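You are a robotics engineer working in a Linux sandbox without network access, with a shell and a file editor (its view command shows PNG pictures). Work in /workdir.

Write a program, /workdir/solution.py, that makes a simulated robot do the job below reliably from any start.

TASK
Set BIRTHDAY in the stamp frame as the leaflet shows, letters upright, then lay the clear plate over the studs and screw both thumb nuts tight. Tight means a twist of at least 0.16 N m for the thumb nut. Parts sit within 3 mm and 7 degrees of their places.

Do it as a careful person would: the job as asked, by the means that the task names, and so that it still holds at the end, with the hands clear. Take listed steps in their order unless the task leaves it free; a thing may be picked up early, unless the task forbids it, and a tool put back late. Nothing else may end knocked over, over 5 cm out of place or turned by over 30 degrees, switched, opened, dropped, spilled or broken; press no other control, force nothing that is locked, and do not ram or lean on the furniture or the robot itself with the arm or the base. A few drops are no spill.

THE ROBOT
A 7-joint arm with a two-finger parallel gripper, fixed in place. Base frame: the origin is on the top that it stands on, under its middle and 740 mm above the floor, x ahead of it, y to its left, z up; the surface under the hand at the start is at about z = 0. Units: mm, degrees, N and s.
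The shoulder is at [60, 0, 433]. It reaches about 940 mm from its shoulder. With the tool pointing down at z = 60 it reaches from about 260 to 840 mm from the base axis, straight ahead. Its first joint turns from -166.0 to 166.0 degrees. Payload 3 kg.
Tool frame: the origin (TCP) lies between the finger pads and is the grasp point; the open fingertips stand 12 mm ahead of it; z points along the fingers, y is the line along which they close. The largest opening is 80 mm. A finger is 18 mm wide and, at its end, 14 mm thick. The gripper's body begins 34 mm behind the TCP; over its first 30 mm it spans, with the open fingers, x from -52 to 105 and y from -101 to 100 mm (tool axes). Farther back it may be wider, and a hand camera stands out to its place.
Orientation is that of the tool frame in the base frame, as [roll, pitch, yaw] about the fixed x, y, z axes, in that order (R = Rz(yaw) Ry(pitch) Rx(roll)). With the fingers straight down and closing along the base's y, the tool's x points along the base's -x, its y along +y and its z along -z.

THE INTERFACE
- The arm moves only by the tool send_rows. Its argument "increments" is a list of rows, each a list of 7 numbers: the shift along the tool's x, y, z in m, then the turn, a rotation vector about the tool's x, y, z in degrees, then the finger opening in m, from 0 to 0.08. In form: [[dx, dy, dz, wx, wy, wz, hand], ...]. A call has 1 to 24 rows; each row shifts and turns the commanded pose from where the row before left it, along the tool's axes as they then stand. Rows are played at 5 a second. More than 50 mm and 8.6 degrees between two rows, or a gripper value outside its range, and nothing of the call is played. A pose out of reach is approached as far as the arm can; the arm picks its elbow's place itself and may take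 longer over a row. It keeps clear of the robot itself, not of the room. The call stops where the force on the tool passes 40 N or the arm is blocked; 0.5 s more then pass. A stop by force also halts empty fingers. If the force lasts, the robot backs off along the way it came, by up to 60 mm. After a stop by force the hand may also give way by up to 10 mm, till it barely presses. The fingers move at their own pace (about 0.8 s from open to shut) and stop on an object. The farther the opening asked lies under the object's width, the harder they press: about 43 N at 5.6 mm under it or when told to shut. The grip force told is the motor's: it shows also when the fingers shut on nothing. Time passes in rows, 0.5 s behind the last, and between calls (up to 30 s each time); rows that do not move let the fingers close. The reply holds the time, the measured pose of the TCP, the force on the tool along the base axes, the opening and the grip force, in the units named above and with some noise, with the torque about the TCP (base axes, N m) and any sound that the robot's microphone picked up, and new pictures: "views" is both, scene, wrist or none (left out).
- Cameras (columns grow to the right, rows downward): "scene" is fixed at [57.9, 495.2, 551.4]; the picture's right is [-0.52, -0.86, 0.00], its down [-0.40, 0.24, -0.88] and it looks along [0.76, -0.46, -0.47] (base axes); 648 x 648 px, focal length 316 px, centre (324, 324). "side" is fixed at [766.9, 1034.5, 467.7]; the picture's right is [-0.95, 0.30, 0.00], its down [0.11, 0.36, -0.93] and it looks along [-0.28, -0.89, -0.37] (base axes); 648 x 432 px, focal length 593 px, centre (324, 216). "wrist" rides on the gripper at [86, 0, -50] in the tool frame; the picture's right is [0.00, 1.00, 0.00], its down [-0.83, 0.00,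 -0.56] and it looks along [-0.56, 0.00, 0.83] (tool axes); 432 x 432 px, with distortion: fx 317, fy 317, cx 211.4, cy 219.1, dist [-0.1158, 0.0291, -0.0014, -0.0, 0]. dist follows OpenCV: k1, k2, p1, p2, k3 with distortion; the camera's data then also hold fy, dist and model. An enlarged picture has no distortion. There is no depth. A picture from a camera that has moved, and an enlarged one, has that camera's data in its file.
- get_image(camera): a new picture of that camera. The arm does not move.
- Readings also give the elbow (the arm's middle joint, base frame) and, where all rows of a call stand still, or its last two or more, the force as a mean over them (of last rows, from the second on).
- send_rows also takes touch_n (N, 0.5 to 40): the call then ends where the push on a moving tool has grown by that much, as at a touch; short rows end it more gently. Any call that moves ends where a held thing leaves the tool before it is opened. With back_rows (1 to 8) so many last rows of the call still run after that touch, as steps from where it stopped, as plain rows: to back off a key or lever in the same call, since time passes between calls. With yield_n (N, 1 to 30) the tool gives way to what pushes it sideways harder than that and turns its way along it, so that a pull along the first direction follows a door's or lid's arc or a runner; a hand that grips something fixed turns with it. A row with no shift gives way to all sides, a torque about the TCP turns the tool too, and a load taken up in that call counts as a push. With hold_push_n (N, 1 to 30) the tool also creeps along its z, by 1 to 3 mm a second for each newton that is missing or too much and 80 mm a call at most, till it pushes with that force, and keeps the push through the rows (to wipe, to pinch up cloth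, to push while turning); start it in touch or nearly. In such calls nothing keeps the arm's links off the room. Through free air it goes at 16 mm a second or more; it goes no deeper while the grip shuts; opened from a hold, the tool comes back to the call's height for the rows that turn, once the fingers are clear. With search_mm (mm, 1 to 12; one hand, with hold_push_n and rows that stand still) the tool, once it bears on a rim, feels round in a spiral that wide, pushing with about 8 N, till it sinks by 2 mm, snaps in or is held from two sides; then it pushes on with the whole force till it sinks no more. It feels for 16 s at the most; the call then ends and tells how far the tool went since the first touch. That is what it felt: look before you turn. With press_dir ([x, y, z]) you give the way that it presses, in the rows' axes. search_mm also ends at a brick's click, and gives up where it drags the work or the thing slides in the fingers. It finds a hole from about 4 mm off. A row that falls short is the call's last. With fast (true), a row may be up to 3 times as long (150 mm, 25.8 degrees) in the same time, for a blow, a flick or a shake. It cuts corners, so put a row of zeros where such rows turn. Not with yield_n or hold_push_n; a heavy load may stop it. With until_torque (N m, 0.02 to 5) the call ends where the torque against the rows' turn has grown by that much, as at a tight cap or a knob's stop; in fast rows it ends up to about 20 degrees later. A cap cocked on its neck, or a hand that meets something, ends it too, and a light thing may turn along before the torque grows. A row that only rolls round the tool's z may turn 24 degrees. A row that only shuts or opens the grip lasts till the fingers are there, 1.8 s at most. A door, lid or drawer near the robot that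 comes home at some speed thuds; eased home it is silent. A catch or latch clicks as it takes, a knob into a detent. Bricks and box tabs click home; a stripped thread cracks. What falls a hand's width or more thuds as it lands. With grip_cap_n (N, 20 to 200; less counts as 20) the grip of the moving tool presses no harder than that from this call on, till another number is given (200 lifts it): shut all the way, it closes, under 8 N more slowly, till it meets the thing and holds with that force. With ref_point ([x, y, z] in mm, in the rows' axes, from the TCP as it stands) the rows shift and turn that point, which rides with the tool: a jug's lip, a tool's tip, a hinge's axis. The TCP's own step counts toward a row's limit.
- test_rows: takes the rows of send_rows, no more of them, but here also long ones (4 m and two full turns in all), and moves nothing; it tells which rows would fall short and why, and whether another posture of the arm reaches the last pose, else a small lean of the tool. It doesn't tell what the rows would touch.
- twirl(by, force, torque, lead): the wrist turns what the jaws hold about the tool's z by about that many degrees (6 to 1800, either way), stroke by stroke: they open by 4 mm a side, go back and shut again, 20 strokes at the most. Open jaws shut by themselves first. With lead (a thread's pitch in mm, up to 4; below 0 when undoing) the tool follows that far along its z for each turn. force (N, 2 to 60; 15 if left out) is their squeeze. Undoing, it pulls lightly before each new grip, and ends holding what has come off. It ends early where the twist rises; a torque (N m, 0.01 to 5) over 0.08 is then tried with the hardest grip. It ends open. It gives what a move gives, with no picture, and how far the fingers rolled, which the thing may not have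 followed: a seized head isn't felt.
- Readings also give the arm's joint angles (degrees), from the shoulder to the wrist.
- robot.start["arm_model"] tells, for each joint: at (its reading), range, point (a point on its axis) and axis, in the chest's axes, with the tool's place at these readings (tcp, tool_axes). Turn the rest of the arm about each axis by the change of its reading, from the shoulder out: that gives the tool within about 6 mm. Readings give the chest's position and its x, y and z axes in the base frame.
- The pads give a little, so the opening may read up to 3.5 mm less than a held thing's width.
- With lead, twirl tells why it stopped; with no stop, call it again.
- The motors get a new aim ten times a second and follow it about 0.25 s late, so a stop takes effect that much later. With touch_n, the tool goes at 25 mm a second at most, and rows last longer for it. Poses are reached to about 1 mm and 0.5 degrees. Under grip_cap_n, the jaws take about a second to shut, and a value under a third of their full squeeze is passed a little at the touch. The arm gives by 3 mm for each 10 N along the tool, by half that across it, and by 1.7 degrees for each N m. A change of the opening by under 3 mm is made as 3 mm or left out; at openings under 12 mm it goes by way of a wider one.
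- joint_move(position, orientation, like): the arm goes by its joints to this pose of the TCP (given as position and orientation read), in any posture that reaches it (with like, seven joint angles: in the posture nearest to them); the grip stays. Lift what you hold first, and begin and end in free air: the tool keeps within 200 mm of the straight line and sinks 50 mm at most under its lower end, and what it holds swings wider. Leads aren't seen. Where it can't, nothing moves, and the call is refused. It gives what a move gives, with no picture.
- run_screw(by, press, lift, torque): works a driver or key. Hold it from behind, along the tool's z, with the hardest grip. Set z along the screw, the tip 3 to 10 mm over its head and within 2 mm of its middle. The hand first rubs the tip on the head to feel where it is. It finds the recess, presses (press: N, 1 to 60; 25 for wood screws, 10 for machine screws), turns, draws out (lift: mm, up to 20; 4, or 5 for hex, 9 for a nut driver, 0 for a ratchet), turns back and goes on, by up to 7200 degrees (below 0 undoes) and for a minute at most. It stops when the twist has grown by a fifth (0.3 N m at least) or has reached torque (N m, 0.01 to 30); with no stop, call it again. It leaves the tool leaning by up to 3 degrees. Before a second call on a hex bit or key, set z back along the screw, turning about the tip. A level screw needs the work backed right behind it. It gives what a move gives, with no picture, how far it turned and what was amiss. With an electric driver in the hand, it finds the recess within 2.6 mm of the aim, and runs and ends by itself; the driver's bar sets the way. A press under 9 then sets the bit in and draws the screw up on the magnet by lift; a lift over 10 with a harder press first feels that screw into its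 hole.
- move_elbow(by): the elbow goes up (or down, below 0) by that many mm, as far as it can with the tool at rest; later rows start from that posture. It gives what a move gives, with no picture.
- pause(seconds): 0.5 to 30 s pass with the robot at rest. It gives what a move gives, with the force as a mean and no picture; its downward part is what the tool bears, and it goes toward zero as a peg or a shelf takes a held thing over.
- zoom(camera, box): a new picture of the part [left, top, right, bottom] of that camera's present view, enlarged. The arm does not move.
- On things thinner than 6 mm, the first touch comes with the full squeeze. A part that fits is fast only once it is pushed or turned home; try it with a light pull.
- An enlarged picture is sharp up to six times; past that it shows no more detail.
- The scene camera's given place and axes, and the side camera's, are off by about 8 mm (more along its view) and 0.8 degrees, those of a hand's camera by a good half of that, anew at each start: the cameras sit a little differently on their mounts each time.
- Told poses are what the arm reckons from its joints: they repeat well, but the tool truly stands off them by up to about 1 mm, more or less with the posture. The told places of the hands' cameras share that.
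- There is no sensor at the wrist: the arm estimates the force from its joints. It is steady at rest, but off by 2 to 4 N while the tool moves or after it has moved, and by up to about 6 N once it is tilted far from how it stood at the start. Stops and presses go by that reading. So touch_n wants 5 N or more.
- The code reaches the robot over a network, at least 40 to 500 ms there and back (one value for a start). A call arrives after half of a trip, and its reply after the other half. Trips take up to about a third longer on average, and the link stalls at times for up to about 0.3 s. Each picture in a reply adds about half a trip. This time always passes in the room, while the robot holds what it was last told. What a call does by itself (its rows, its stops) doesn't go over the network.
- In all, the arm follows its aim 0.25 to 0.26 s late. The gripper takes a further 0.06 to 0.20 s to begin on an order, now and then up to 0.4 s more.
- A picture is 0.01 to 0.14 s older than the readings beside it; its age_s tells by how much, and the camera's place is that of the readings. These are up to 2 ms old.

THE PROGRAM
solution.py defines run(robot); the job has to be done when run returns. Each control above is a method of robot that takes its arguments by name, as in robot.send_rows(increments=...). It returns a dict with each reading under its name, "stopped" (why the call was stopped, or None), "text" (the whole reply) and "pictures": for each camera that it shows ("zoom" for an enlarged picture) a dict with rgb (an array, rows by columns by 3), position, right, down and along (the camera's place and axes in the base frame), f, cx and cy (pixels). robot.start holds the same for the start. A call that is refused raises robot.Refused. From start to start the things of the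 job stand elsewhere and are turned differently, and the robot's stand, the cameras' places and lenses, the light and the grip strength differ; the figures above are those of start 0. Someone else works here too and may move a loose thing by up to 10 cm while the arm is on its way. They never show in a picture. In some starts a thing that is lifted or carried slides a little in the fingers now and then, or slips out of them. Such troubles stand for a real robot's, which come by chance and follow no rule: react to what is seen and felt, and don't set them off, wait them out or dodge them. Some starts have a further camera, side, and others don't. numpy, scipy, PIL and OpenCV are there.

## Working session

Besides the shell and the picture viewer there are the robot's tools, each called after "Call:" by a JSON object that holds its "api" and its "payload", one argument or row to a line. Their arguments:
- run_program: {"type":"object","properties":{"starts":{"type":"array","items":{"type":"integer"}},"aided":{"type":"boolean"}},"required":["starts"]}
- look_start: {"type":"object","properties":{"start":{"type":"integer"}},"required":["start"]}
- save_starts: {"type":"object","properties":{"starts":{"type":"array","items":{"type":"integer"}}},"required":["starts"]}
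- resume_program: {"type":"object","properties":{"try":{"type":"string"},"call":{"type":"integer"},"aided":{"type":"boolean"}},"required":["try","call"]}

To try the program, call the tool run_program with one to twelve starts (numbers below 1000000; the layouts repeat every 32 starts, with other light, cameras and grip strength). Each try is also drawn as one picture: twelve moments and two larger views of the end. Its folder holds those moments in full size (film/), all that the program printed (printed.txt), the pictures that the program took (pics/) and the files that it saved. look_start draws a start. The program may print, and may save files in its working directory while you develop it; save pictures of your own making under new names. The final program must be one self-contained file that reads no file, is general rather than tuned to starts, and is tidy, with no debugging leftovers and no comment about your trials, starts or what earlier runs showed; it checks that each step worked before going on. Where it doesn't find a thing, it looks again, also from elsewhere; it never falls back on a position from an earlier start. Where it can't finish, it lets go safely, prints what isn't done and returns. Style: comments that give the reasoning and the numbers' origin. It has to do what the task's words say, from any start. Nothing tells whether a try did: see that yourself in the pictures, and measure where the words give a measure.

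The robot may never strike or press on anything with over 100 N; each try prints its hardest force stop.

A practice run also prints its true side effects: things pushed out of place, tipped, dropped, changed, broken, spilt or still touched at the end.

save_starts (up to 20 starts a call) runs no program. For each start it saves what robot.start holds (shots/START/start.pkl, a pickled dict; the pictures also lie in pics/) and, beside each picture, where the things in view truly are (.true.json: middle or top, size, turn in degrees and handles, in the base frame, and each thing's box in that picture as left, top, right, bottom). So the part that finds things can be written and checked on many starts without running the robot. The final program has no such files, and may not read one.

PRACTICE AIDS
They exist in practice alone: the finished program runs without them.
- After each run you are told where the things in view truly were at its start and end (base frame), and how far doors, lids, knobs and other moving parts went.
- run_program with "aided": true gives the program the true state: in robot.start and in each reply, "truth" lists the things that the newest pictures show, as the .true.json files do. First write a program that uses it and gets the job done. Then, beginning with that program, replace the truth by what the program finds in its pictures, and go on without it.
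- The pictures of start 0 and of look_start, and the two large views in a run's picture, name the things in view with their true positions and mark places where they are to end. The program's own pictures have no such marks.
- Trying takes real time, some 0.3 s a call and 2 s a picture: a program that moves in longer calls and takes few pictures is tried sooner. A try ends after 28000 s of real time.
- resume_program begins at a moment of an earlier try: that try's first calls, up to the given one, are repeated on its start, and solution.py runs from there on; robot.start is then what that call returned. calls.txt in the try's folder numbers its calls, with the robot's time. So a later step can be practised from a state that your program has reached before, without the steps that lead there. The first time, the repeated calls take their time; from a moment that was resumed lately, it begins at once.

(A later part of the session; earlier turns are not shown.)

```bash
cd /workdir; cat src/c_frame.py src/d_parts.py
```

```text
# ---------------------------------------------------------------- seeing the frame
def socket(frame, k, lift=0.0):
    """The pose of a peg that is `lift` mm over its seat in socket k."""
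    return frame @ pose((SOCKET_X[k], 0, PEG_TOP + lift))


def rectangle_edges(x, width, depth, z=0.0, spacing=2.0, inset=1.8):
    """Points on a level rectangle's sides, with their tangents and outward normals."""
    rows = []
    for side in (-1, 1):
        for t in np.linspace(inset - width / 2, width / 2 - inset, int(width / spacing)):
            rows.append((x + t, side * depth / 2, z, 1, 0, 0, 0, side, 0))
        for t in np.linspace(inset - depth / 2, depth / 2 - inset, int(depth / spacing)):
            rows.append((x + side * width / 2, t, z, 0, 1, 0, side, 0, 0))
    return np.array(rows, float).reshape(-1, 3, 3)


def circle_edges(r, z=0.0, sign=1, x=0.0):
    return np.stack([RING * r + (x, 0, z), np.cross(UP, RING), sign * RING], 1)


RING = np.array([rot('z', a)[:, 0] for a in range(0, 360, 10)])
# The rims are rounded, so that a socket looks 0.1 mm smaller than it is.
SOCKET_EDGES = [rectangle_edges(x, SOCKET_SIZE[0] - 0.1, SOCKET_SIZE[1] - 0.1) for x in SOCKET_X]


def pattern_matches(image, shown, pattern, angles, count):
    """The best matches of a pattern, a function of x and y in cells that is NaN outside it, on a
    map. Returns (correlation, column, row, angle), best first."""
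    shown = shown.astype(np.float32)
    image = (image - np.median(image[shown > 0])) * shown
    paint, reach = pattern
    y, x = np.mgrid[-reach:reach + 1, -reach:reach + 1]
    best, best_angle = np.full(image.shape, -1.0), np.zeros(image.shape)

    def total(values, kernel):
        return cv2.filter2D(values, -1, kernel, borderType=cv2.BORDER_CONSTANT)

    for angle in angles:
        c, s = rot('z', angle)[:2, 0]
        kernel = paint(c * x + s * y, c * y - s * x)
        inside = np.isfinite(kernel).astype(np.float32)
        kernel = np.nan_to_num(kernel - np.nanmean(kernel)).astype(np.float32)
        n = inside.sum()
        spread = np.maximum(total(image ** 2, inside) - total(image, inside) ** 2 / n, 0.002 * n)
        score = total(image, kernel) / np.sqrt(spread * (kernel ** 2).sum()) * shown
        best_angle[score > best] = angle
        best = np.maximum(best, score)
    found = []
    for _ in range(count):
        row, column = np.unravel_index(best.argmax(), best.shape)
        found.append((best[row, column], column, row, best_angle[row, column]))
        cv2.circle(best, (int(column), int(row)), reach, -1, -1)
    return found


def socket_pattern(step):
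    """The row of dark sockets in its wooden bar, from above."""
    def paint(x, y):
        x, y = abs(x) * step, abs(y) * step
        hole = (y < 8.5) & (x < 66) & (abs(x % 17 - 8.5) < 6.5)
        return np.where((x < 78) & (y < 20), -1.0 * hole, np.nan)

    return paint, int(82 / step)


def frame_candidates(view):
    """Places in a wide picture that look like the row of sockets, with their scores."""
    step, half = 2.0, 1000
    image, shown = view.flatten(pose(UP * FRAME_TOP), (half, half), step, np.log(red_image(view) + 12))
    axis = np.arange(-half, half + 1, step)
    x, y = np.meshgrid(axis, axis)
    # Farther than 4 mm a pixel the sockets merge; beyond 1 m they would be out of reach.
    shown &= (np.hypot(x, y) < half) & (np.hypot(np.hypot(x - view.eye[0], y - view.eye[1]), view.eye[2]) < 4 * view.f)
    if shown.sum() < 2000:
        return []
    left, top, width, height = cv2.boundingRect(shown.astype(np.uint8))
    part = np.s_[top:top + height, left:left + width]
    return [(score, flat(axis[left + column], axis[top + row], FRAME_TOP, angle)) for score, column, row, angle
            in pattern_matches(image[part], shown[part], socket_pattern(step), range(0, 180, 4), 3) if score > 0.55]


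def match_sockets(view, guess, slack, turn):
    """Finds the row of sockets within `slack` mm and `turn` degrees of the guess, or None."""
    step = 1.0
    log = np.log(red_image(view) + 12)
    matches = []
    # A camera's told place may be 15 mm off along its view, which changes the row's seen length.
    for farther in (-14, -7, 0, 7, 14):
        level = shifted(guess, farther * unit(guess[:3, 3] - view.eye))
        image, shown = view.flatten(level, (84 + slack, 30 + slack), step, log)
        if shown.mean() < 0.2:
            return None
        score, column, row, angle = pattern_matches(
            image, shown, socket_pattern(step), np.arange(-turn, turn + 1, 1.5), 1)[0]
        matches.append((score, level @ flat((column - image.shape[1] // 2) * step, (row - len(image) // 2) * step, 0, angle)))
    score, T = max(matches, key=lambda match: match[0])
    # A plain dark stripe scores up to 0.65, too; only the sockets ripple with their pitch.
    strip = view.flatten(T, (68, 5), step, log)[0].mean(0)
    strip -= strip.mean()
    ripple = abs(strip @ np.exp(2j * np.pi * np.arange(len(strip)) * step / 17)) ** 2 * 2 / len(strip)
    return T if score > 0.65 and ripple > 0.3 * (strip @ strip) else None


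def numbers_in_front(views, T):
    """The frame's pose, turned so that the printed numbers lie at -y."""
    ink = 0.0
    for view in views:
        image, shown = view.flatten(T, (64, 19), 0.25, np.log(red_image(view) + 12))
        # The numbers stand 11 to 19 mm from the middle; bare wood is even at their size.
        detail = np.maximum(cv2.GaussianBlur(image, (0, 0), 8) - cv2.GaussianBlur(image, (0, 0), 1), 0)
        both = shown[:28] & shown[::-1][:28]
        ink += ((detail[:28] - detail[::-1][:28]) * both).sum()
    return T if ink > 0 else T @ flat(0, 0, 0, 180)


def fit_mount(views, T):
    """Fits the frame's pose and the camera's true mounting to views from several sides.

    Returns the two poses and the mean miss in mm."""
    edges = np.vstack(SOCKET_EDGES)
    images = [red_image(view) for view, _ in views]
    sightings = []
    # Each view first finds the edges by itself, starting from its own match.
    for (view, guess), image in zip(views, images):
        guess, _ = fit_edges(view, image, guess, edges, ALL, (2.0, 1.2, 0.6), True, 0.03)
        ok, found, normal, strength = edge_offsets(view, image, *placed_edges(guess, edges), 0.5, True)
        ok &= strength > 0.03
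        sightings.append((view, edges[ok, 0], found[ok], normal[ok], view.scale(T[:3, 3])))

    def unpack(x):
        return T @ flat(*x[:4]), pose(x[4:7], rotvec(x[7:]))

    def misses(x):
        frame, mount = unpack(x)
        parts = [((view.project(apply(frame, points), view.told @ mount) - found) * normal).sum(1) / scale
                 for view, points, found, normal, scale in sightings]
        # A pose is told to some 0.3 mm, which a view's points share: hence the heavy weight on
        # the frame's known height.
        return np.concatenate(parts + [np.full(60, frame[2, 3] - FRAME_TOP)])

    fit = least_squares(misses, np.zeros(10), loss='soft_l1', f_scale=0.3)
    return (*unpack(fit.x), np.median(abs(fit.fun)))


def refit_frame(view, T, filled, capped, free):
    """Fits the frame to its empty sockets, to the collars that no nut caps, and to those sides of
    its top that stand out against the holder. Returns its pose and the share of the edges met."""
    def shown(edges, covers):
        mask = np.max([view.hidden] + [view.outline(apply(T, body)) for body in covers], 0)
        pixels = view.project(apply(T, edges[:, 0]))
        at = np.clip(np.round(pixels), 0, view.size - 1).astype(int)
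        return edges[view.shows(pixels, 4) & (mask[at[:, 1], at[:, 0]] == 0)]

    sides = rectangle_edges(0, FRAME_SIZE[0] - 0.1, FRAME_SIZE[1] - 0.1, spacing=3.0)
    sides = sides[((apply(inv(T), view.eye) - sides[:, 0]) * sides[:, 2]).sum(1) < 0]
    sides[:, 2] *= -1
    nuts = [NUT * 1.1 + (x, 0, z) for x in capped for z in (NUT_TOP, STUD_TOP + 14)]
    studs = [corners((x - 3, -3, COLLAR_TOP), (x + 3, 3, STUD_TOP + 1)) for x in (-STUD_X, STUD_X)]
    collars = [corners((x - 9, -9, 0), (x + 9, 9, COLLAR_TOP + 1)) for x in (-STUD_X, STUD_X)]
    heads = [HEAD * 1.1 + (SOCKET_X[k], 0, 13) for k in filled]
    edges = np.vstack([shown(np.vstack([sides] + [SOCKET_EDGES[k] for k in range(8) if k not in filled]),
                             nuts + studs + collars + heads),
                       shown(np.vstack([circle_edges(8, COLLAR_TOP, x=x) for x in (-STUD_X, STUD_X)]), nuts + studs)])
    if len(edges) < 20:
        return T, 0.0
    # Sockets and holder are darker than the wood; what the collars mirror may be of any colour.
    if len(filled) < 8:
        return fit_edges(view, red_image(view), T, edges, free, (2.5, 1.2, 0.6), True, 0.01)
    return fit_edges(view, view.colours(), T, edges, free, (1.8, 1.0, 0.6), faint=0.006)


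# ---------------------------------------------------------------- seeing the loose parts
# The origin of a peg, a nut and the plate is the middle of its top face. A peg's y is its letter's up.
HEAD = corners((-8, -11, -12), (8, 11, 0))
STEM = corners((-6, -8, -30), (6, 8, -12))
RUBBER = corners((-4.5, -6.5, -33), (4.5, 6.5, -30))
NUT = np.vstack([RING * r - UP * depth for r, depth in ((12, 0), (12, 10), (7, 14))])
PLATE = corners((-100, -15, -6), (100, 15, 0))
PLATE_HOLE, NUT_BORE, NUT_RIM = 4.0, 3.2, 12.0

# Hue from, hue to and least saturation, with the table balanced to TABLE_COLOUR. The wood of the
# table, rack and board has hues of 27 to 37 degrees at saturations under 0.58.
TABLE_COLOUR = np.array([1.15, 1.0, 0.79])
PAINT = {'B': (351, 369, 0.27), 'I': (10, 23, 0.53), 'R': (37, 65, 0.56), 'T': (85, 140, 0.27),
         'H': (150, 200, 0.25), 'D': (208, 252, 0.2), 'A': (255, 313, 0.17), 'Y': (316, 350, 0.22),
         'nut': (31, 60, 0.62)}
ALIKE = {'R': 'nut', 'nut': 'R'}    # brass and yellow paint
DARK_INK = 'IRY'
# Middle lines of the letters' strokes as x, y pairs, traced from the pegs.
POST = (-3.42, -5, -3.42, 8)
STROKES = {
    'B': (POST, (-3.4, 6.2, 1.2, 6.2, 2.6, 5.7, 3.15, 4.4, 2.6, 2.8, 1, 1.95, -3.4, 1.95),
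          (1, 1.95, 3, 1.2, 3.75, -0.45, 3.1, -2.1, 1.3, -2.7, -3.4, -2.7)),
    'I': ((0, -5, 0, 8),),
    'R': (POST, (-3.4, 6.2, 1.2, 6.2, 2.8, 5.5, 3.4, 3.8, 2.8, 2.1, 1.2, 1.35, -3.4, 1.35), (1.1, 1.2, 4.5, -4.4)),
    'T': ((0, -5, 0, 6), (-3.6, 6.2, 3.6, 6.2)),
    'H': (POST, (3.42, -5, 3.42, 8), (-3.4, 1.9, 3.4, 1.9)),
    'D': (POST, (-3.4, 6.2, 0, 6.2, 2.3, 5.3, 3.5, 3.5, 3.8, 1.75, 3.5, 0, 2.3, -1.8, 0, -2.7, -3.4, -2.7)),
    'A': ((-4.5, -4.7, 0, 7.6, 4.5, -4.7), (-2.5, 0, 2.5, 0)),
    'Y': ((0, -5, 0, 1.4), (-4.3, 8, 0, 1.4, 4.3, 8))}


def ink_depth(letter, x, y):
    """How many mm a point of a peg's top lies inside the ink; below 0 outside it."""
    # Upright strokes are 2.2 mm thick and level ones 1.75.
    p = np.stack([x, y * 1.26], -1)[..., None, :]
    lines = [np.reshape(stroke, (-1, 2)) * (1, 1.26) for stroke in STROKES[letter]]
    a, b = np.vstack([s[:-1] for s in lines]), np.vstack([s[1:] for s in lines])
    t = np.clip(((p - a) * (b - a)).sum(-1) / ((b - a) ** 2).sum(-1), 0, 1)
    depth = np.minimum(1.1 - norm(p - a - t[..., None] * (b - a), axis=-1).min(-1), 5.3 - abs(y - 1.75))
    return np.maximum(depth, np.minimum(4.85 - abs(x), 0.8 - abs(y + 7.35)))    # the underline


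@functools.cache
def ink_edges(letter):
    y, x = np.mgrid[-10:10:0.05, -7:7:0.05]
    outlines, _ = cv2.findContours((ink_depth(letter, x, y) > 0).astype(np.uint8), cv2.RETR_LIST, cv2.CHAIN_APPROX_NONE)
    p = np.vstack([outline[::10, 0] for outline in outlines]) * 0.05 - (7, 10)
    inward = np.stack([ink_depth(letter, *(p + d).T) - ink_depth(letter, *(p - d).T) for d in 0.15 * np.eye(2)], 1)
    straight = norm(inward, axis=1) > 0.27
    outward = np.pad(-unit(inward), ((0, 0), (0, 1)))
    points = np.pad(p, ((0, 0), (0, 1))) + outward * ink_depth(letter, *p.T)[:, None]
    return np.stack([points, np.cross(UP, outward), outward], 1)[straight]


def paint_image(view, letter):
    """Brighter on a peg's paint than on its ink."""
    colours = view.colours()
    return colours.max(2) if letter in DARK_INK else 300 - colours.min(2)


def paint_mask(view, kind):
    hue, saturation, value = cv2.split(cv2.cvtColor(view.colours(), cv2.COLOR_RGB2HSV))
    low, high, least = PAINT[kind]
    return ((wrap(hue, low) < high) & (saturation > least) & (value > 30) & (view.hidden == 0)).astype(np.uint8)


def paint_spots(view, kind, height=20.0):
    """Where patches of that paint lie which are about the size of a peg's head or a nut."""
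    size = max(1, int(3 * view.scale(view.on_level(view.centre, height))))
    mask = cv2.morphologyEx(paint_mask(view, kind), cv2.MORPH_CLOSE, np.ones((size + 1, size + 1), np.uint8))
    mask = cv2.morphologyEx(mask, cv2.MORPH_OPEN, np.ones((size | 1, size | 1), np.uint8))
    count, labels, stats, middles = cv2.connectedComponentsWithStats(mask)
    spots = []
    for k in range(1, count):
        point = view.on_level(middles[k], height)
        if 60 < stats[k, cv2.CC_STAT_AREA] / view.scale(point) ** 2 < 1600:
            spots.append((point, (labels == k).astype(np.uint8)))
    return spots


def read_letter(view, letter, near, slack, tinted=False):
    """The pose of an upright peg with that letter within `slack` mm of `near`, or None. Its paint
    has to match, too, unless it may be tinted by the plate."""
    step = 0.5
    image = paint_image(view, letter)
    level = pose(near)
    face, shown = view.flatten(level, (slack + 13, slack + 13), step, image / 100)
    painted = view.flatten(level, (slack + 13, slack + 13), step, paint_mask(view, letter).astype(np.float32))[0]
    if not shown.any():
        return None
    y, x = np.mgrid[-10:10.1:0.25, -7:7.1:0.25]
    glyph = np.clip(-2 * ink_depth(letter, x, y), -1, 1)

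    def paint(u, v):
        return map_coordinates(glyph, [(v * step + 10) * 4, (u * step + 7) * 4], order=1, cval=np.nan)

    for score, column, row, angle in pattern_matches(face, shown, (paint, int(12.5 / step)), range(0, 360, 8), 2):
        # Glare can bleach the top, but then some side of the head still shows its paint.
        bare = painted[max(row - 30, 0):row + 30, max(column - 30, 0):column + 30].mean() < 0.03
        if score < 0.6 or bare and not tinted:
            continue
        T = level @ flat((column - len(face) // 2) * step, (row - len(face) // 2) * step, 0, angle)
        T, met = fit_edges(view, image, T, ink_edges(letter), UPRIGHT, (1.0, 0.7, 0.5), True, 0.004)
        if met > 0.8:
            return T
    return None


WAYS = np.array([rot('z', a)[:2, 0] for a in np.arange(0, 360, 7.5)])


def extents(pixels):
    """How far a shape reaches in each of 48 ways. That describes its convex outline."""
    return (pixels @ WAYS.T).max(-2)


def triangulate(views, pixels):
    """The point that is nearest to the rays through these pixels."""
    across = [np.eye(3) - np.outer(ray, ray) for view, at in zip(views, pixels) for ray in [unit(view.rays(at))]]
    return np.linalg.solve(sum(across), sum(A @ view.eye for A, view in zip(across, views)))


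def outline_fits(sights, body, orientations):
    """Poses in which a convex body's outline is like the masks' in these views, best first.

    The masks' middles tell where it is, so nothing is assumed about what it rests on."""
    views = [view for view, _ in sights]
    seen = [extents(cv2.convexHull(cv2.findNonZero(mask))[:, 0].astype(float)) + 0.4 for _, mask in sights]
    middle = triangulate(views, [reach @ WAYS / (len(WAYS) / 2) for reach in seen])
    own = body - body.mean(0)

    def misses(points):
        return np.concatenate([(extents(view.project(points)) - reach) / view.scale(middle)
                               for view, reach in zip(views, seen)], -1)

    left = orientations[np.argsort(abs(misses(own @ orientations.transpose(0, 2, 1) + middle)).mean(1))]
    while len(left):
        T = pose(middle, left[0])
        fit = least_squares(lambda x: np.r_[misses(apply(moved(T, x), own)), 0.05 * x], np.zeros(6),
                            loss='soft_l1', f_scale=0.4, max_nfev=15)
        yield moved(T, fit.x) @ pose(-body.mean(0))
        # Those within 30 degrees of it would end the same.
        left = left[(left[:, :, 2] @ left[0][:, 2] < 0.87) | (abs(left[:, :, 1] @ left[0][:, 1]) < 0.87)]


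def peg_edges(view, T, creases=True):
    """The edges of a peg's head and stem that the camera sees. They are rounded, so that those
    between two seen faces, the creases, are less exact than its outline."""
    eye = apply(inv(T), view.eye)
    boxes = [(body.min(0) + 0.05, body.max(0) - 0.05) for body in (HEAD, STEM)]
    rows = []
    for (low, high), other in zip(boxes, boxes[::-1]):
        for along, (i, j) in enumerate(((1, 2), (2, 0), (0, 1))):
            for a, b in itertools.product((-1, 1), repeat=2):
                points = np.tile(low, (8, 1))
                points[:, along] = np.linspace(low[along] + 1.2, high[along] - 1.2, 8)
                points[:, i], points[:, j] = (high if a > 0 else low)[i], (high if b > 0 else low)[j]
                faces = int(a * (eye - points[0])[i] > 0) + int(b * (eye - points[0])[j] > 0)
                if faces == 0 or faces == 2 and not creases:
                    continue
                ray = eye - points + 1e-6
                ends = np.sort([(other[0] - 0.3 - points) / ray, (other[1] + 0.3 - points) / ray], 0)
                covered = np.maximum(ends[0].max(1), 0) < ends[1].min(1)
                rows += [(p, np.eye(3)[along], np.cross(np.eye(3)[along], eye - p) / 100) for p in points[~covered]]
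    return np.array(rows)


def nut_edges(view, T):
    """The rims and sides of the nut's head, boss and bore that the camera sees."""
    eye = apply(inv(T), view.eye)
    near = RING @ eye > 12
    if eye[2] < -5:
        return np.vstack([circle_edges(NUT_RIM, -10), circle_edges(NUT_BORE, -14, -1), circle_edges(7, -14),
                          circle_edges(NUT_RIM)[near]])
    aside = unit(np.cross(UP, eye))
    boss = np.vstack([circle_edges(7, -14)[near], [(7 * side * aside - z * UP, UP, side * aside)
                                                   for side in (-1, 1) for z in np.arange(10.5, 13.6, 0.5)]])
    # The head hides the points whose rays pass its lower face.
    passing = boss[:, 0] + (eye - boss[:, 0]) * (-10 - boss[:, 0, 2:]) / (eye[2] - boss[:, 0, 2:])
    # Seen from less than 12 degrees above, the bore is too thin a slit.
    bore = circle_edges(NUT_BORE, 0, -1)[:len(RING) * (unit(eye)[2] > 0.2)]
    return np.vstack([circle_edges(NUT_RIM), bore, circle_edges(NUT_RIM, -10)[near], boss[norm(passing[:, :2], axis=1) > 12.5]])


def upright_nut(view, near, slack):
    """The pose of an upright nut within `slack` mm of `near`, or None. It is found by its dark
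    bore, since glare can bleach the brass."""
    step = 0.5
    level = pose(near)
    image, shown = view.flatten(level, (slack + 12, slack + 12), step, np.log(red_image(view) + 12))
    if not shown.any():
        return None

    def paint(x, y):
        r = np.hypot(x, y) * step
        return np.where(r < 10, -1.0 * (r < NUT_BORE), np.nan)

    for score, column, row, _ in pattern_matches(image, shown, (paint, int(11 / step)), [0], 3):
        if score > 0.5:
            T = level @ pose(((column - len(image) // 2) * step, (row - len(image) // 2) * step, 0))
            T, met = fit_edges(view, view.colours(), T, nut_edges(view, T), [0, 1, 2], (2.0, 1.2, 0.7), faint=0.008)
            if met > 0.8:
                return T
    return None


def redness(view):
    """The same in light and shade. It is high on the rack and the board, and low on the plate."""
    colours = view.colours()
    return 100 * np.log(colours[..., 0] / colours[..., 1]) + 100


def slab_edges(view, T, edges, thickness):
    """A slab's outline, from the edges of its top: the sides that face the camera end at their foot."""
    eye, edges = apply(inv(T), view.eye), edges.copy()
    edges[(((eye - edges[:, 0]) * edges[:, 2]).sum(1) > 0) == (eye[2] > 0), 0, 2] = -thickness
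    return edges


PLATE_EDGES = np.vstack([rectangle_edges(0, 200, 30, spacing=2.5)]
                        + [circle_edges(PLATE_HOLE, 0, -1, x)[::2] for x in (-STUD_X, STUD_X)])


def fit_plate(views, guesses, free, reaches):
    """The best fit of the plate's outline from these first guesses, and the share of it that is met."""
    images = [redness(view) for view in views]

    def fit(T):
        for reach in reaches:
            T, met = fit_views([(view, image, slab_edges(view, T, PLATE_EDGES, 6)) for view, image in zip(views, images)],
                               T, free, (reach,), True, 0.003)
        return T, met

    return max(map(fit, guesses), key=lambda answer: answer[1])


def lengthwise(T, most, step):
    """Guesses along the plate's length, which only its ends and holes tell."""
    return [T @ pose((x, 0, 0)) for x in sorted(range(-most, most + 1, step), key=abs)]


def match_plate(view, near, slack, least):
    """The rough pose of the plate, lying level within `slack` mm of the point `near`, or None."""
    step, rim = 2.0, 10.0
    image, shown = view.flatten(pose(near - 3 * UP), (slack + 115, slack + 115), step, -redness(view) / 100)
    if not shown.any():
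        return None

    def paint(x, y):
        out = np.maximum(abs(x) * step - 100, abs(y) * step - 15)
        return np.where(out < rim, 1.0 * (out < 0), np.nan)

    score, column, row, angle = pattern_matches(image, shown, (paint, int(115 / step)), range(0, 180, 3), 1)[0]
    return pose(near) @ flat((column - len(image) // 2) * step, (row - len(image) // 2) * step, 0, angle) if score > least else None


def locate_plate(views, near, tops):
    """The plate's pose from views from several sides, or None. `tops` are the heights at which it
    can lie level."""
    matches = {view: T for view in views for T in [match_plate(view, near, 60, 0.3)] if T is not None}
    guesses = list(matches.values())
    if len(matches) > 1:
        first = guesses[0][:3, 0]
        a, b = (triangulate(matches, [view.project(apply(T, (x * np.sign(T[:3, 0] @ first), 0, 0))) for view, T in matches.items()])
                for x in (-100, 100))
        along, across = unit(b - a), unit(np.cross(UP, b - a))
        guesses.append(pose((a + b) / 2, np.column_stack([along, across, np.cross(along, across)])))
    if not guesses:
        return None
    # Its outline tells its place to 1 mm and its slope to half a degree, but its roll about its
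    # length only to 10 degrees. So it counts as level wherever its height allows that.
    unrolled = [0, 1, 2, 4, 5]
    T, _ = fit_plate(views, guesses, unrolled, (12.0, 8.0, 4.0, 2.0))
    T, _ = fit_plate(views, lengthwise(T, 48, 8), unrolled, (5.0, 2.5, 1.5))
    top = min(tops, key=lambda z: abs(z - T[2, 3]))
    if abs(T[2, 3] - top) < 2.5 and abs(T[2, 0]) < 0.02:
        T, _ = fit_plate(views, [flat(*T[:2, 3], top, yaw_of(T))], LEVEL, (2.5, 1.5))
    else:
        rolled = [T @ pose(-3 * UP, rot('x', roll)) @ pose(3 * UP) for roll in (0, -20, 20, -50, 50, 90)]
        T, _ = fit_plate(views, rolled, ALL, (6.0, 3.0, 1.5))
    # From this far the views disagree by a millimetre, so each one judges the fit by itself.
    met = np.mean([fit_plate([view], [T], [0, 1, 2, 5], (2.5, 1.2))[1] for view in views])
    dbg('   plate', T[:3, 3], 'yaw %.1f tilt %.1f met %.2f' % (yaw_of(T), tilt_of(T), met), len(matches))
    return T if met > 0.45 else None
```

```bash
cd /workdir; cat src/e_room.py src/f_kinds.py
```

```text
# ---------------------------------------------------------------- what the hand must keep clear of
RACK_SIZE, BOARD_SIZE = (210.0, 112.0, 18.0), (360.0, 75.0, 9.0)
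LEAFLET_WIDTH, LEAFLET_DEPTH, LEAFLET_HEIGHT = 420.0, 193.0, 265.0


def box(T, low, high):
    """A box as its middle's pose and its half sizes."""
    low, high = np.array(low, float), np.array(high, float)
    return T @ pose((low + high) / 2), (high - low) / 2


def block(T, width, depth, height):
    return box(T, (-width / 2, -depth / 2, 0), (width / 2, depth / 2, height))


def outside(points, half):
    """Distance from a box, for points in its axes; below 0 inside it."""
    d = abs(points) - half
    return norm(np.maximum(d, 0), axis=-1) + np.minimum(d.max(-1), 0)


def edge_points(T, half):
    rows = []
    for along in range(3):
        t = np.linspace(-1, 1, int(half[along] / 2) + 2)
        for a, b in itertools.product((-1, 1), repeat=2):
            rows.append(np.roll(np.stack(np.broadcast_arrays(t, a, b), 1), along, 1) * half)
    return apply(T, np.vstack(rows))


@functools.cache
def hand_boxes(gap):
    """Low and high corners of the hand's parts in the tool's axes, the fingertips first."""
    y = gap / 2
    fingers = [((-9, y, -6), (9, y + 14, 12)), ((-10, y + 4, -14), (10, y + 20, -6)), ((-11, y + 6, -36), (11, y + 26, -14))]
    boxes = [b for low, high in fingers for b in ((low, high), ((low[0], -high[1], low[2]), (high[0], -low[1], high[2])))]
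    boxes += [((-30, -101, -105), (30, 101, -35)), ((-52, -26, -100), (-29, 26, -42)),
              ((68, -16, -85), (105, 16, -42)), ((30, -20, -110), (80, 20, -62))]
    return np.array(boxes, float)


class Room:
    """Named groups of boxes."""

    def __init__(self):
        self.things = {}
        self.put('table', [block(pose(-50 * UP), 4000, 4000, 50)], edges=False)
        # The robot's stand; a mast rises from one of its rear corners.
        self.put('stand', [box(np.eye(4), (-200, -122, 0), (145, 225, 100)), block(pose((-155, 180, 100)), 70, 70, 700)])

    def put(self, name, boxes, edges=True):
        points = np.vstack([edge_points(*b) for b in boxes]) if edges and boxes else np.zeros((0, 3))
        self.things[name] = (boxes, points)
        self.cache = {}

    def shrunk(self, by):
        """The room with the sides of all things drawn in by that many mm."""
        room = Room()
        for name, (boxes, points) in self.things.items():
            room.put(name, [(T, np.maximum(half - (by, by, 0), 1)) for T, half in boxes], len(points) > 0)
        return room

    def without(self, names):
        names = frozenset(names)
        if names not in self.cache:
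            things = [thing for name, thing in self.things.items() if name not in names]
            boxes = [b for thing in things for b in thing[0]]
            self.cache[names] = (np.array([inv(T) for T, _ in boxes]), np.array([half for _, half in boxes]),
                                 np.vstack([thing[1] for thing in things]))
        return self.cache[names]

    def distance(self, points, but=()):
        """Each point's distance from the nearest thing."""
        into, halves, _ = self.without(but)
        return outside(np.atleast_2d(points) @ into[:, :3, :3].transpose(0, 2, 1) + into[:, None, :3, 3], halves[:, None]).min(0)

    def away(self, point, *names):
        """The point's distance from the nearest of these things."""
        return min((outside(apply(inv(T), point), half) for name in names for T, half in self.things.get(name, ([],))[0]),
                   default=np.inf)

    def clearance(self, T, gap, but=(), load=None):
        """The least distance from the hand, the wrist and the points of a load to any thing."""
        boxes = hand_boxes(round(gap))
        own = np.vstack([corners(*b) for b in boxes] + ([] if load is None else [load]))
        wrist = wrist_of(T)
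        # The wrist and the forearm, which runs from it to above the shoulder, count as balls.
        balls = np.vstack([apply(T, [(0, 0, -140), (0, 0, -200), (0, 0, -250)]), wrist,
                           wrist + 110 * unit(SHOULDER + 250 * UP - wrist)])
        least = (self.distance(np.vstack([apply(T, own), balls]), but)
                 - np.r_[np.zeros(len(own)), 58, 58, 58, 70, 62]).min()
        points = (self.without(but)[2] - T[:3, 3]) @ T[:3, :3]
        points = points[(abs(points + (-25, 0, 50)) < (110, 130, 95)).all(1)]
        if len(points):
            least = min(least, outside(points[:, None] - boxes.mean(1), (boxes[:, 1] - boxes[:, 0]) / 2).min())
        return least

    def route(self, A, B, gap, load=None):
        """Poses from A to B: up, across at the least height that clears everything, and down."""
        routes = []
        # A low way keeps a fall short. Loose parts may be where they weren't seen, but stand no
        # more than 40 mm high.
        own = np.vstack([corners(*b) for b in hand_boxes(round(gap))] + ([] if load is None else [load]))
        lowest = 48 - min((own @ T[2, :3]).min() for T in (A, B))
        for height in (lowest, lowest + 25, lowest + 55, 180, 250, 330, 400):
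            a, b = (reachable(at_height(T, max(T[2, 3], height))) for T in (A, B))
            across = sweep(a, b)
            poses = [T for P, Q in zip([a] + across, across) for T in line(P, Q, 25, 10)]
            clear = min(self.clearance(T, gap, load=load) for T in poses)
            up, down = (line(P, Q, 30) if norm(P - Q) > 1 else [] for P, Q in ((A, a), (b, B)))
            routes.append((clear, up + across + down))
            if clear > min(12, self.clearance(a, gap, load=load) - 1, self.clearance(b, gap, load=load) - 1):
                return routes[-1][1]
        clear, poses = max(routes, key=lambda r: r[0])
        if clear < 0:
            raise Trouble('there is no clear way for the hand')
        return poses

    def floors(self, point, slack):
        """The heights that a thing near this point may rest at."""
        heights = [0.0]
        for name in ('board', 'rack', 'frame'):
            for T, half in self.things.get(name, ([], None))[0][:1]:
                away = outside(apply(inv(T), point)[:2], half[:2])
                if away < slack:
                    heights = ([] if away < -slack else heights) + [T[2, 3] + half[2]]
        return heights


class Plan:
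    """The survey's pictures laid over one another, as seen from above, in the frame's axes."""
    STEP, HALF = 2.0, (460, 380)

    def __init__(self, views, frame):
        self.views = views
        self.origin = frame @ pose((-110, 0, -frame[2, 3]))

    def layers(self, z, feature):
        layers = [view.flatten(shifted(self.origin, z * UP), self.HALF, self.STEP, feature(view.colours()))
                  for view in self.views]
        return np.ma.array([image for image, _ in layers], mask=[~shown for _, shown in layers])

    def place(self, column, row, angle=0.0):
        return self.origin @ flat(column * self.STEP - self.HALF[0], row * self.STEP - self.HALF[1], 0, angle)

    def points(self, columns, rows):
        return apply(self.origin, np.column_stack([columns * self.STEP - self.HALF[0], rows * self.STEP - self.HALF[1], 0 * rows]))

    def find(self, z, feature, pattern):
        image = np.ma.median(self.layers(z, feature), 0)
        score, *place = pattern_matches(image.filled(0).astype(np.float32) * 4, ~np.ma.getmaskarray(image),
                                        pattern, np.arange(-9, 9.1, 1), 1)[0]
        dbg('   plan', round(score, 2))
        return self.place(*place) if score > 0.4 else None

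    def wooden(self, size):
        """The rack or the board: their wood is redder than the table's. Only the rim counts, since
        things lie on them."""
        def paint(x, y):
            out = np.maximum(abs(x) * self.STEP - size[0] / 2, abs(y) * self.STEP - size[1] / 2)
            return np.where(abs(out) < 12, 1.0 * (out < 0), np.nan)

        T = self.find(size[2], lambda c: np.clip(np.log(c[..., 0] / c[..., 1]), 0.14, 0.34),
                      (paint, int((np.hypot(*size[:2]) / 2 + 17) / self.STEP)))
        if T is None:
            return None
        # Its sides look like its top, which puts that match up to 7 mm off; the outline is exact.
        top, rim = shifted(T, size[2] * UP), rectangle_edges(0, *size[:2], spacing=4.0, inset=5.0)
        sights = [(view, 200 - redness(view), slab_edges(view, top, rim, size[2])) for view in self.views]
        return at_height(fit_views(sights, top, LEVEL, (8.0, 4.0, 2.0), True, 0.003)[0], 0)

    def leaflet(self):
        """The middle of the leaflet's foot: its paper is bluer than the table."""
        def paint(x, y):
            x, y = abs(x) * self.STEP - LEAFLET_WIDTH / 2, y * self.STEP
            return np.where((x < 30) & (y > -12) & (y < 24), 1.0 * ((x < 0) & (y > 0)), np.nan)

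        return self.find(0, lambda c: np.clip(np.log(c[..., 2] / c[..., 1]), -0.24, -0.08),
                         (paint, int((LEAFLET_WIDTH / 2 + 32) / self.STEP)))

    def bare(self):
        """Where at least one picture shows bare table, and where any shows anything."""
        def like_table(colours):
            hue, saturation, _ = cv2.split(cv2.cvtColor(colours, cv2.COLOR_RGB2HSV))
            return ((hue > 26) & (hue < 65) & (saturation > 0.15) & (saturation < 0.44)).astype(np.float32)

        layers = self.layers(0, like_table)
        return layers.max(0).filled(0) > 0.5, layers.count(0) > 0


# ---------------------------------------------------------------- the parts and their grasps
# `tool` is in the part's axes. A rough grasp isn't square to the part, which may turn in it.
Grasp = collections.namedtuple('Grasp', 'cost tool width rough', defaults=[False])


def grasp(cost, width, centre, yaw, pitch, depth, aside=0.0):
    """The grasp that has the point `centre` between the pads, `depth` mm ahead of the TCP."""
    axes = hand(yaw, pitch)
    return Grasp(cost, pose(np.array(centre) - axes @ (aside, 0, depth), axes), width)


def on_floor(view, T, height, slack):
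    """A picture tells a thing's direction better than its distance. So a thing that is seen at
    about this height is slid along its ray onto it; otherwise the answer is None."""
    if T is None or abs(T[2, 3] - height) > slack:
        return None
    return pose(view.on_level(view.project(T[:3, 3]), height), T[:3, :3])


def best_slide(view, axes, marks):
    """Tries all slides of up to 8 mm and pivots of up to 24 degrees in the plane y = 0 of `axes`,
    and returns the one, as for moved(), that puts the marks' edges on steps in their pictures.
    The camera itself may be up to 1.5 mm off sideways."""
    asides = np.arange(-1.5, 1.6, 0.5)
    slides = np.array(list(itertools.product(np.arange(-8, 8.1, 0.25), np.arange(-6, 6.1, 1.5), range(-24, 25, 2))))
    x, z, c, s = slides[:, :1], slides[:, 1:2], np.cos(np.radians(slides[:, 2:])), np.sin(np.radians(slides[:, 2:]))
    scale = view.scale(axes[:3, 3])
    # Of two like fits, the one nearer to no slide wins.
    score = -0.02 * np.sqrt(norm(slides / (2, 3, 6), axis=1)) - 0.02 * abs(asides[:, None])
    sideways = view.project(apply(axes, (0, 1, 0))) - view.project(axes[:3, 3])
    for image, edges, signed in marks:
        points, tangents, outward = placed_edges(axes, edges)
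        at = view.project(points)
        shown = view.shows(at)
        normal = unit(view.project(points + 0.1 * tangents) - at)[:, ::-1] * (1, -1)
        normal *= np.sign(((view.project(points + 0.1 * outward) - at) * normal).sum(1))[:, None]
        p = edges[shown, 0]
        slid = np.stack(np.broadcast_arrays(c * p[:, 0] + s * p[:, 2] + x, p[:, 1], c * p[:, 2] - s * p[:, 0] + z), -1)
        projected = view.project(apply(axes, slid))
        log = cv2.GaussianBlur(np.log(image + 12), (0, 0), 0.2 * scale).reshape(*image.shape[:2], -1)
        gradients = np.gradient(log, axis=(1, 0))
        for row, y in zip(score, asides):
            pixels = np.clip(np.round(projected + y * sideways), 0, view.size - 1).astype(int)
            slope = sum(gradients[k][pixels[..., 1], pixels[..., 0]] * normal[shown, k, None] for k in (0, 1))
            # A step of 15 % in a colour counts nearly in full, and a stronger one no more.
            row += np.tanh((slope[..., 0] if signed else norm(slope, axis=2)) * scale / 0.25).mean(1)
    y, best = np.unravel_index(score.argmax(), score.shape)
    x, z, pivot = slides[best]
    return np.array([x, asides[y], z, 0, pivot, 0])


class Part:
    """A loose thing. T is its pose as last seen, or None, and `last` where its middle was last known.
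    In the hand, `grip` is its grasp and `held` its pose in the tool's axes."""
    turns = (0,)                # the turns about its axis that leave it the same
    # The ways to set it down, as an axis to tip it about and angles. It rests at the first angle,
    # and settles there when it is let go at another: one grasp can't turn it by over 85 degrees.
    stands, lies = [('y', 0)], []
    perches = ()                # the heights that it may come to rest at when it falls on the frame
    squeeze = 25.0
    hover = 55.0                # from this high over its grasp the camera has all of it in view
    steady = 4.0                # a pivot in the fingers under this many degrees is not told from none

    def __init__(self, name, paint=None):
        self.name, self.paint = name, paint
        self.T = self.held = self.last = self.grip = None
        self.upset = False      # whether it lay or leaned when it was last seen
        self.riders = {}        # the parts that are mounted on it, and their poses in its axes
        self.failed = []        # the tool poses at which a grasp of it failed

    @property
    def points(self):
        return np.vstack(self.bodies)

    @property
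    def middle(self):
        return self.points.mean(0)

    def boxes(self, T):
        return [box(T, body.min(0), body.max(0)) for body in self.bodies] \
            + [b for part, own in self.riders.items() for b in part.boxes(T @ own)]

    def outline(self, T):
        return np.vstack([edge_points(*b) for b in self.boxes(T)])

    def standing(self, axes, at):
        """The pose with these axes in which it rests on the table round that point."""
        return pose((*(at - axes @ self.middle)[:2], -(self.points @ axes[2]).min()), axes)

    def rough_grasps(self):
        """Grasps of its head from all sides as it lies, with the fingers closing level."""
        centre, grasps = apply(self.T, self.bodies[0].mean(0)), []
        for yaw, pitch, (depth, extra) in itertools.product(range(0, 360, 15), range(-50, 51, 10), ((8, 0), (11, 0.7), (14, 2.0))):
            tool = inv(self.T) @ grasp(0, 0, centre, yaw, pitch, depth).tool
            across = apply(inv(tool), self.points)[:, 1]
            width = np.ptp(across)
            grasps.append(Grasp(extra + width / 30, tool @ pose((0, across.min() + width / 2, 0)), width, True))
        return grasps

    def spot(self, view, point):
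        """The patch of its paint that is nearest to the point, or None."""
        spots = [(norm(view.project(p) - view.project(point)) / view.scale(point), mask)
                 for p, mask in paint_spots(view, self.paint, point[2])]
        away, mask = min(spots, key=lambda s: s[0], default=(99, None))
        return mask if away < 28 else None

    def paint_share(self, view, mask, T):
        """How much of the mask lies on its painted body."""
        return (mask & view.outline(apply(T, self.painted))).sum() / mask.sum()

    def still_leans(self, view):
        """Whether it is still as it was fitted. One picture can't better the three that were used."""
        mask = self.spot(view, apply(self.T, self.painted.mean(0)))
        return mask is not None and self.paint_share(view, mask, self.T) > 0.7

    def fallen(self, sights):
        """Its pose from views and their masks, when it isn't upright, and a score of up to 1.
        The paint's outline gives some likely poses; the edges tell them apart."""
        orientations = np.array([rot('z', yaw) @ rot('y', tilt) @ rot('z', roll) for yaw in range(0, 360, 15)
                                 for tilt in range(20, 181, 20) for roll in self.rolls])
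        images, fits = [view.colours() for view, _ in sights], []
        for T in itertools.islice(outline_fits(sights, self.painted, orientations), 8):
            for reaches in ((2.5, 1.5), (1.2, 0.8)):
                T, met = fit_views([(view, image, self.all_edges(view, T)) for (view, _), image in zip(sights, images)],
                                   T, ALL, reaches, faint=0.008)
            if apply(T, self.points)[:, 2].min() > -4:
                fits.append((met * np.mean([self.paint_share(*sight, T) for sight in sights]), T))
        dbg('   fits', self.name, [(float(round(s, 2)), round(np.degrees(np.arccos(T[2, 2])))) for s, T in fits])
        score, T = max(fits, key=lambda fit: fit[0], default=(0, None))
        return T, score

    def fit_held(self, view, tool, held):
        """Its pose in the fingers, and the share of its edges met. The pads leave it free to
        slide and to pivot between them."""
        T = tool @ held
        middle = apply(T, self.bodies[0].mean(0))
        ray = unit(middle - view.eye)
        across = unit(np.cross(tool[:3, 1], ray))
        # In these axes z is the ray, along which the picture tells least.
        axes = pose(middle, np.column_stack([across, np.cross(ray, across), ray]))
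        own = inv(axes) @ T
        slide = best_slide(view, axes, [(image, np.stack(placed_edges(own, edges), 1), signed)
                                        for image, edges, signed in self.marks(view, T)])
        axes = moved(axes, slide)
        edges = np.stack(placed_edges(own, self.edges(view, axes @ own)), 1)
        axes, _ = fit_edges(view, view.colours(), axes, edges, [0, 1], (0.8,), faint=0.004)
        axes, met = fit_edges(view, view.colours(), axes, edges, [0, 1, 2, 4], (0.5, 0.4), faint=0.004)
        return inv(tool) @ axes @ own, met

    def marks(self, view, T):
        """What it is known by: pictures, each with edges and whether their sign counts."""
        return [(view.colours(), self.edges(view, T), False)]


class Peg(Part):
    bodies = (HEAD, STEM, RUBBER)
    painted, rolls, all_edges = HEAD, range(0, 180, 30), staticmethod(peg_edges)
    # It lies on its head's edge and its stem's end.
    lies = [('y', 84, 98), ('y', -84, -98), ('x', 81, 95), ('x', -81, -95)]
    perches = (8, 15, 22)       # in a socket, seated or stuck
    reach = 36.0                # how much is enlarged round it
    # The fingers are 18 mm wide and the sockets 17 apart, so a grasp off the head's middle clears
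    # the neighbour. Only a peg that has fallen over is taken by its stem.
    grasps = [grasp(cost + extra, width, (0, 0, -6), yaw, pitch, depth, aside)
              for yaw, width, cost in ((0, 22, 0), (180, 22, 0), (90, 16, 0.3), (270, 16, 0.3))
              for pitch in (*range(-110, 111, 10), -35, 35)
              for depth, aside, extra in ((8, 0, 0), (8, 2.5, 0.1), (8, -2.5, 0.1), (11, 0, 0.7),
                                          (11, 3, 0.9), (11, -3, 0.9), (14, 0, 2.0))] \
        + [grasp(1.0 + extra, width, (0, 0, -24), yaw, pitch, depth)
           for yaw, width in ((0, 16), (180, 16), (90, 12), (270, 12))
           for pitch in range(80, 281, 10) for depth, extra in ((8, 0), (11, 0.7), (14, 2.0))]

    def __init__(self, letter):
        super().__init__('peg ' + letter, letter)

    def upright(self, view, point, floor):
        near = view.on_level(view.project(point), floor + PEG_HEIGHT)
        return on_floor(view, read_letter(view, self.paint, near, 16), floor + PEG_HEIGHT, 5)

    def edges(self, view, T):
        return np.vstack([peg_edges(view, T, creases=False)] + [edges for _, edges, _ in self.marks(view, T)[1:]])

    def marks(self, view, T):
        ink = [(paint_image(view, self.paint), ink_edges(self.paint)[::2], True)]
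        # Of a peg that lay, it isn't known which way round the letter stands.
        readable = not self.upset and bool(apply(inv(T), view.eye)[2] > 20)
        return [(view.colours(), peg_edges(view, T), False)] + ink * readable


class Nut(Part):
    bodies = (corners((-11, -11, -10), (11, 11, 0)), corners((-6, -6, -14), (6, 6, -10)))
    turns = range(0, 360, 15)
    painted, rolls, all_edges = NUT, [0], staticmethod(nut_edges)
    stands, lies = [('y', 0, -15, 15)], [('y', 90, 80, 105)]
    perches = (47, 53)          # on the plate, or on a stud's tip
    reach = 30.0
    grasps = [grasp(extra, 23, (0, 0, -5), 0, pitch, depth) for pitch in range(-180, 180, 5)
              for depth, extra in ((6, 0), (9, 0.5), (12, 1.5), (14, 2.5))]

    @property
    def points(self):
        return NUT

    def boxes(self, T):
        return [box(T @ flat(0, 0, 0, yaw), (-11.3, -5, -12), (11.3, 5, 0)) for yaw in range(0, 180, 45)]

    def upright(self, view, point, floor):
        near = view.on_level(view.project(point), floor + 14)
        return on_floor(view, upright_nut(view, near, 14), floor + 14, 4.5)

    def fallen(self, sights):
        T, score = super().fallen(sights)
        # Its x is turned to point up the slope, so that one of its grasps closes level.
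        return T if T is None else T @ flat(0, 0, 0, np.degrees(np.arctan2(T[2, 1], T[2, 0]))), score

    def edges(self, view, T):
        return nut_edges(view, T)


class Plate(Part):
    bodies = (PLATE,)
    turns = (0, 180)
    perches = (41, 48, 55)      # over both studs, over one, or on their tips
    reach = 120.0
    squeeze = 30.0
    hover = 145.0
    steady = 1.5
    # Gripped 35 mm off its middle, one of its holes lies in the camera's view.
    grasps = [grasp(abs(x + 35) / 40 + extra, 30, (x, 0, -3), 0, pitch, depth) for x in range(-75, 76, 10)
              for pitch in range(-25, 41, 5) for depth, extra in ((6, 0), (8, 0.3), (10, 0.8))]

    def fit_held(self, view, tool, held):
        T, met = fit_plate([view], tool @ held, ALL, (3.0, 1.5, 0.8))
        return inv(tool) @ T, met

    def still_leans(self, view):
        T, met = fit_plate([view], self.T, LEVEL, (3.0, 1.5))
        return met > 0.35 and norm((T - self.T)[:3, 3]) < 4


class Frame(Part):
    bodies = (corners((-105, -22, -16.5), (105, 22, 0)),
              *(corners((x - r, -r, 0), (x + r, r, top)) for x in (-STUD_X, STUD_X)
                for r, top in ((7.5, COLLAR_TOP), (3, STUD_TOP))))
    middle = np.zeros(3)
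    squeeze = 40.0
    hover = 110.0

    @property
    def clamped(self):
        return any(isinstance(part, Plate) for part in self.riders)

    @property
    def points(self):
        """It stands on its pegs' tips once the plate keeps them from being pushed up."""
        return np.vstack([*self.bodies] + [RUBBER + PEG_TOP * UP] * self.clamped)

    @property
    def grasps(self):
        """By its sides near the middle, where it hangs level. Only 6.5 mm of them stand out of the
        holder. Grasps are left out in which the hand would meet what is on the frame."""
        room = Room()
        room.put(self.name, self.boxes(np.eye(4)))
        grasps = [grasp(abs(x) / 25 + extra, 44, (x, 0, 9 * np.sin(np.radians(pitch)) - depth), yaw, pitch, 12)
                  for x in range(-30, 31, 10) for yaw in (0, 180) for pitch in range(0, 21, 5)
                  for depth, extra in ((11, 0), (5.3, 0.3))]
        return [grip for grip in grasps if room.clearance(grip.tool, 56, ('table', 'stand')) > 3]
```

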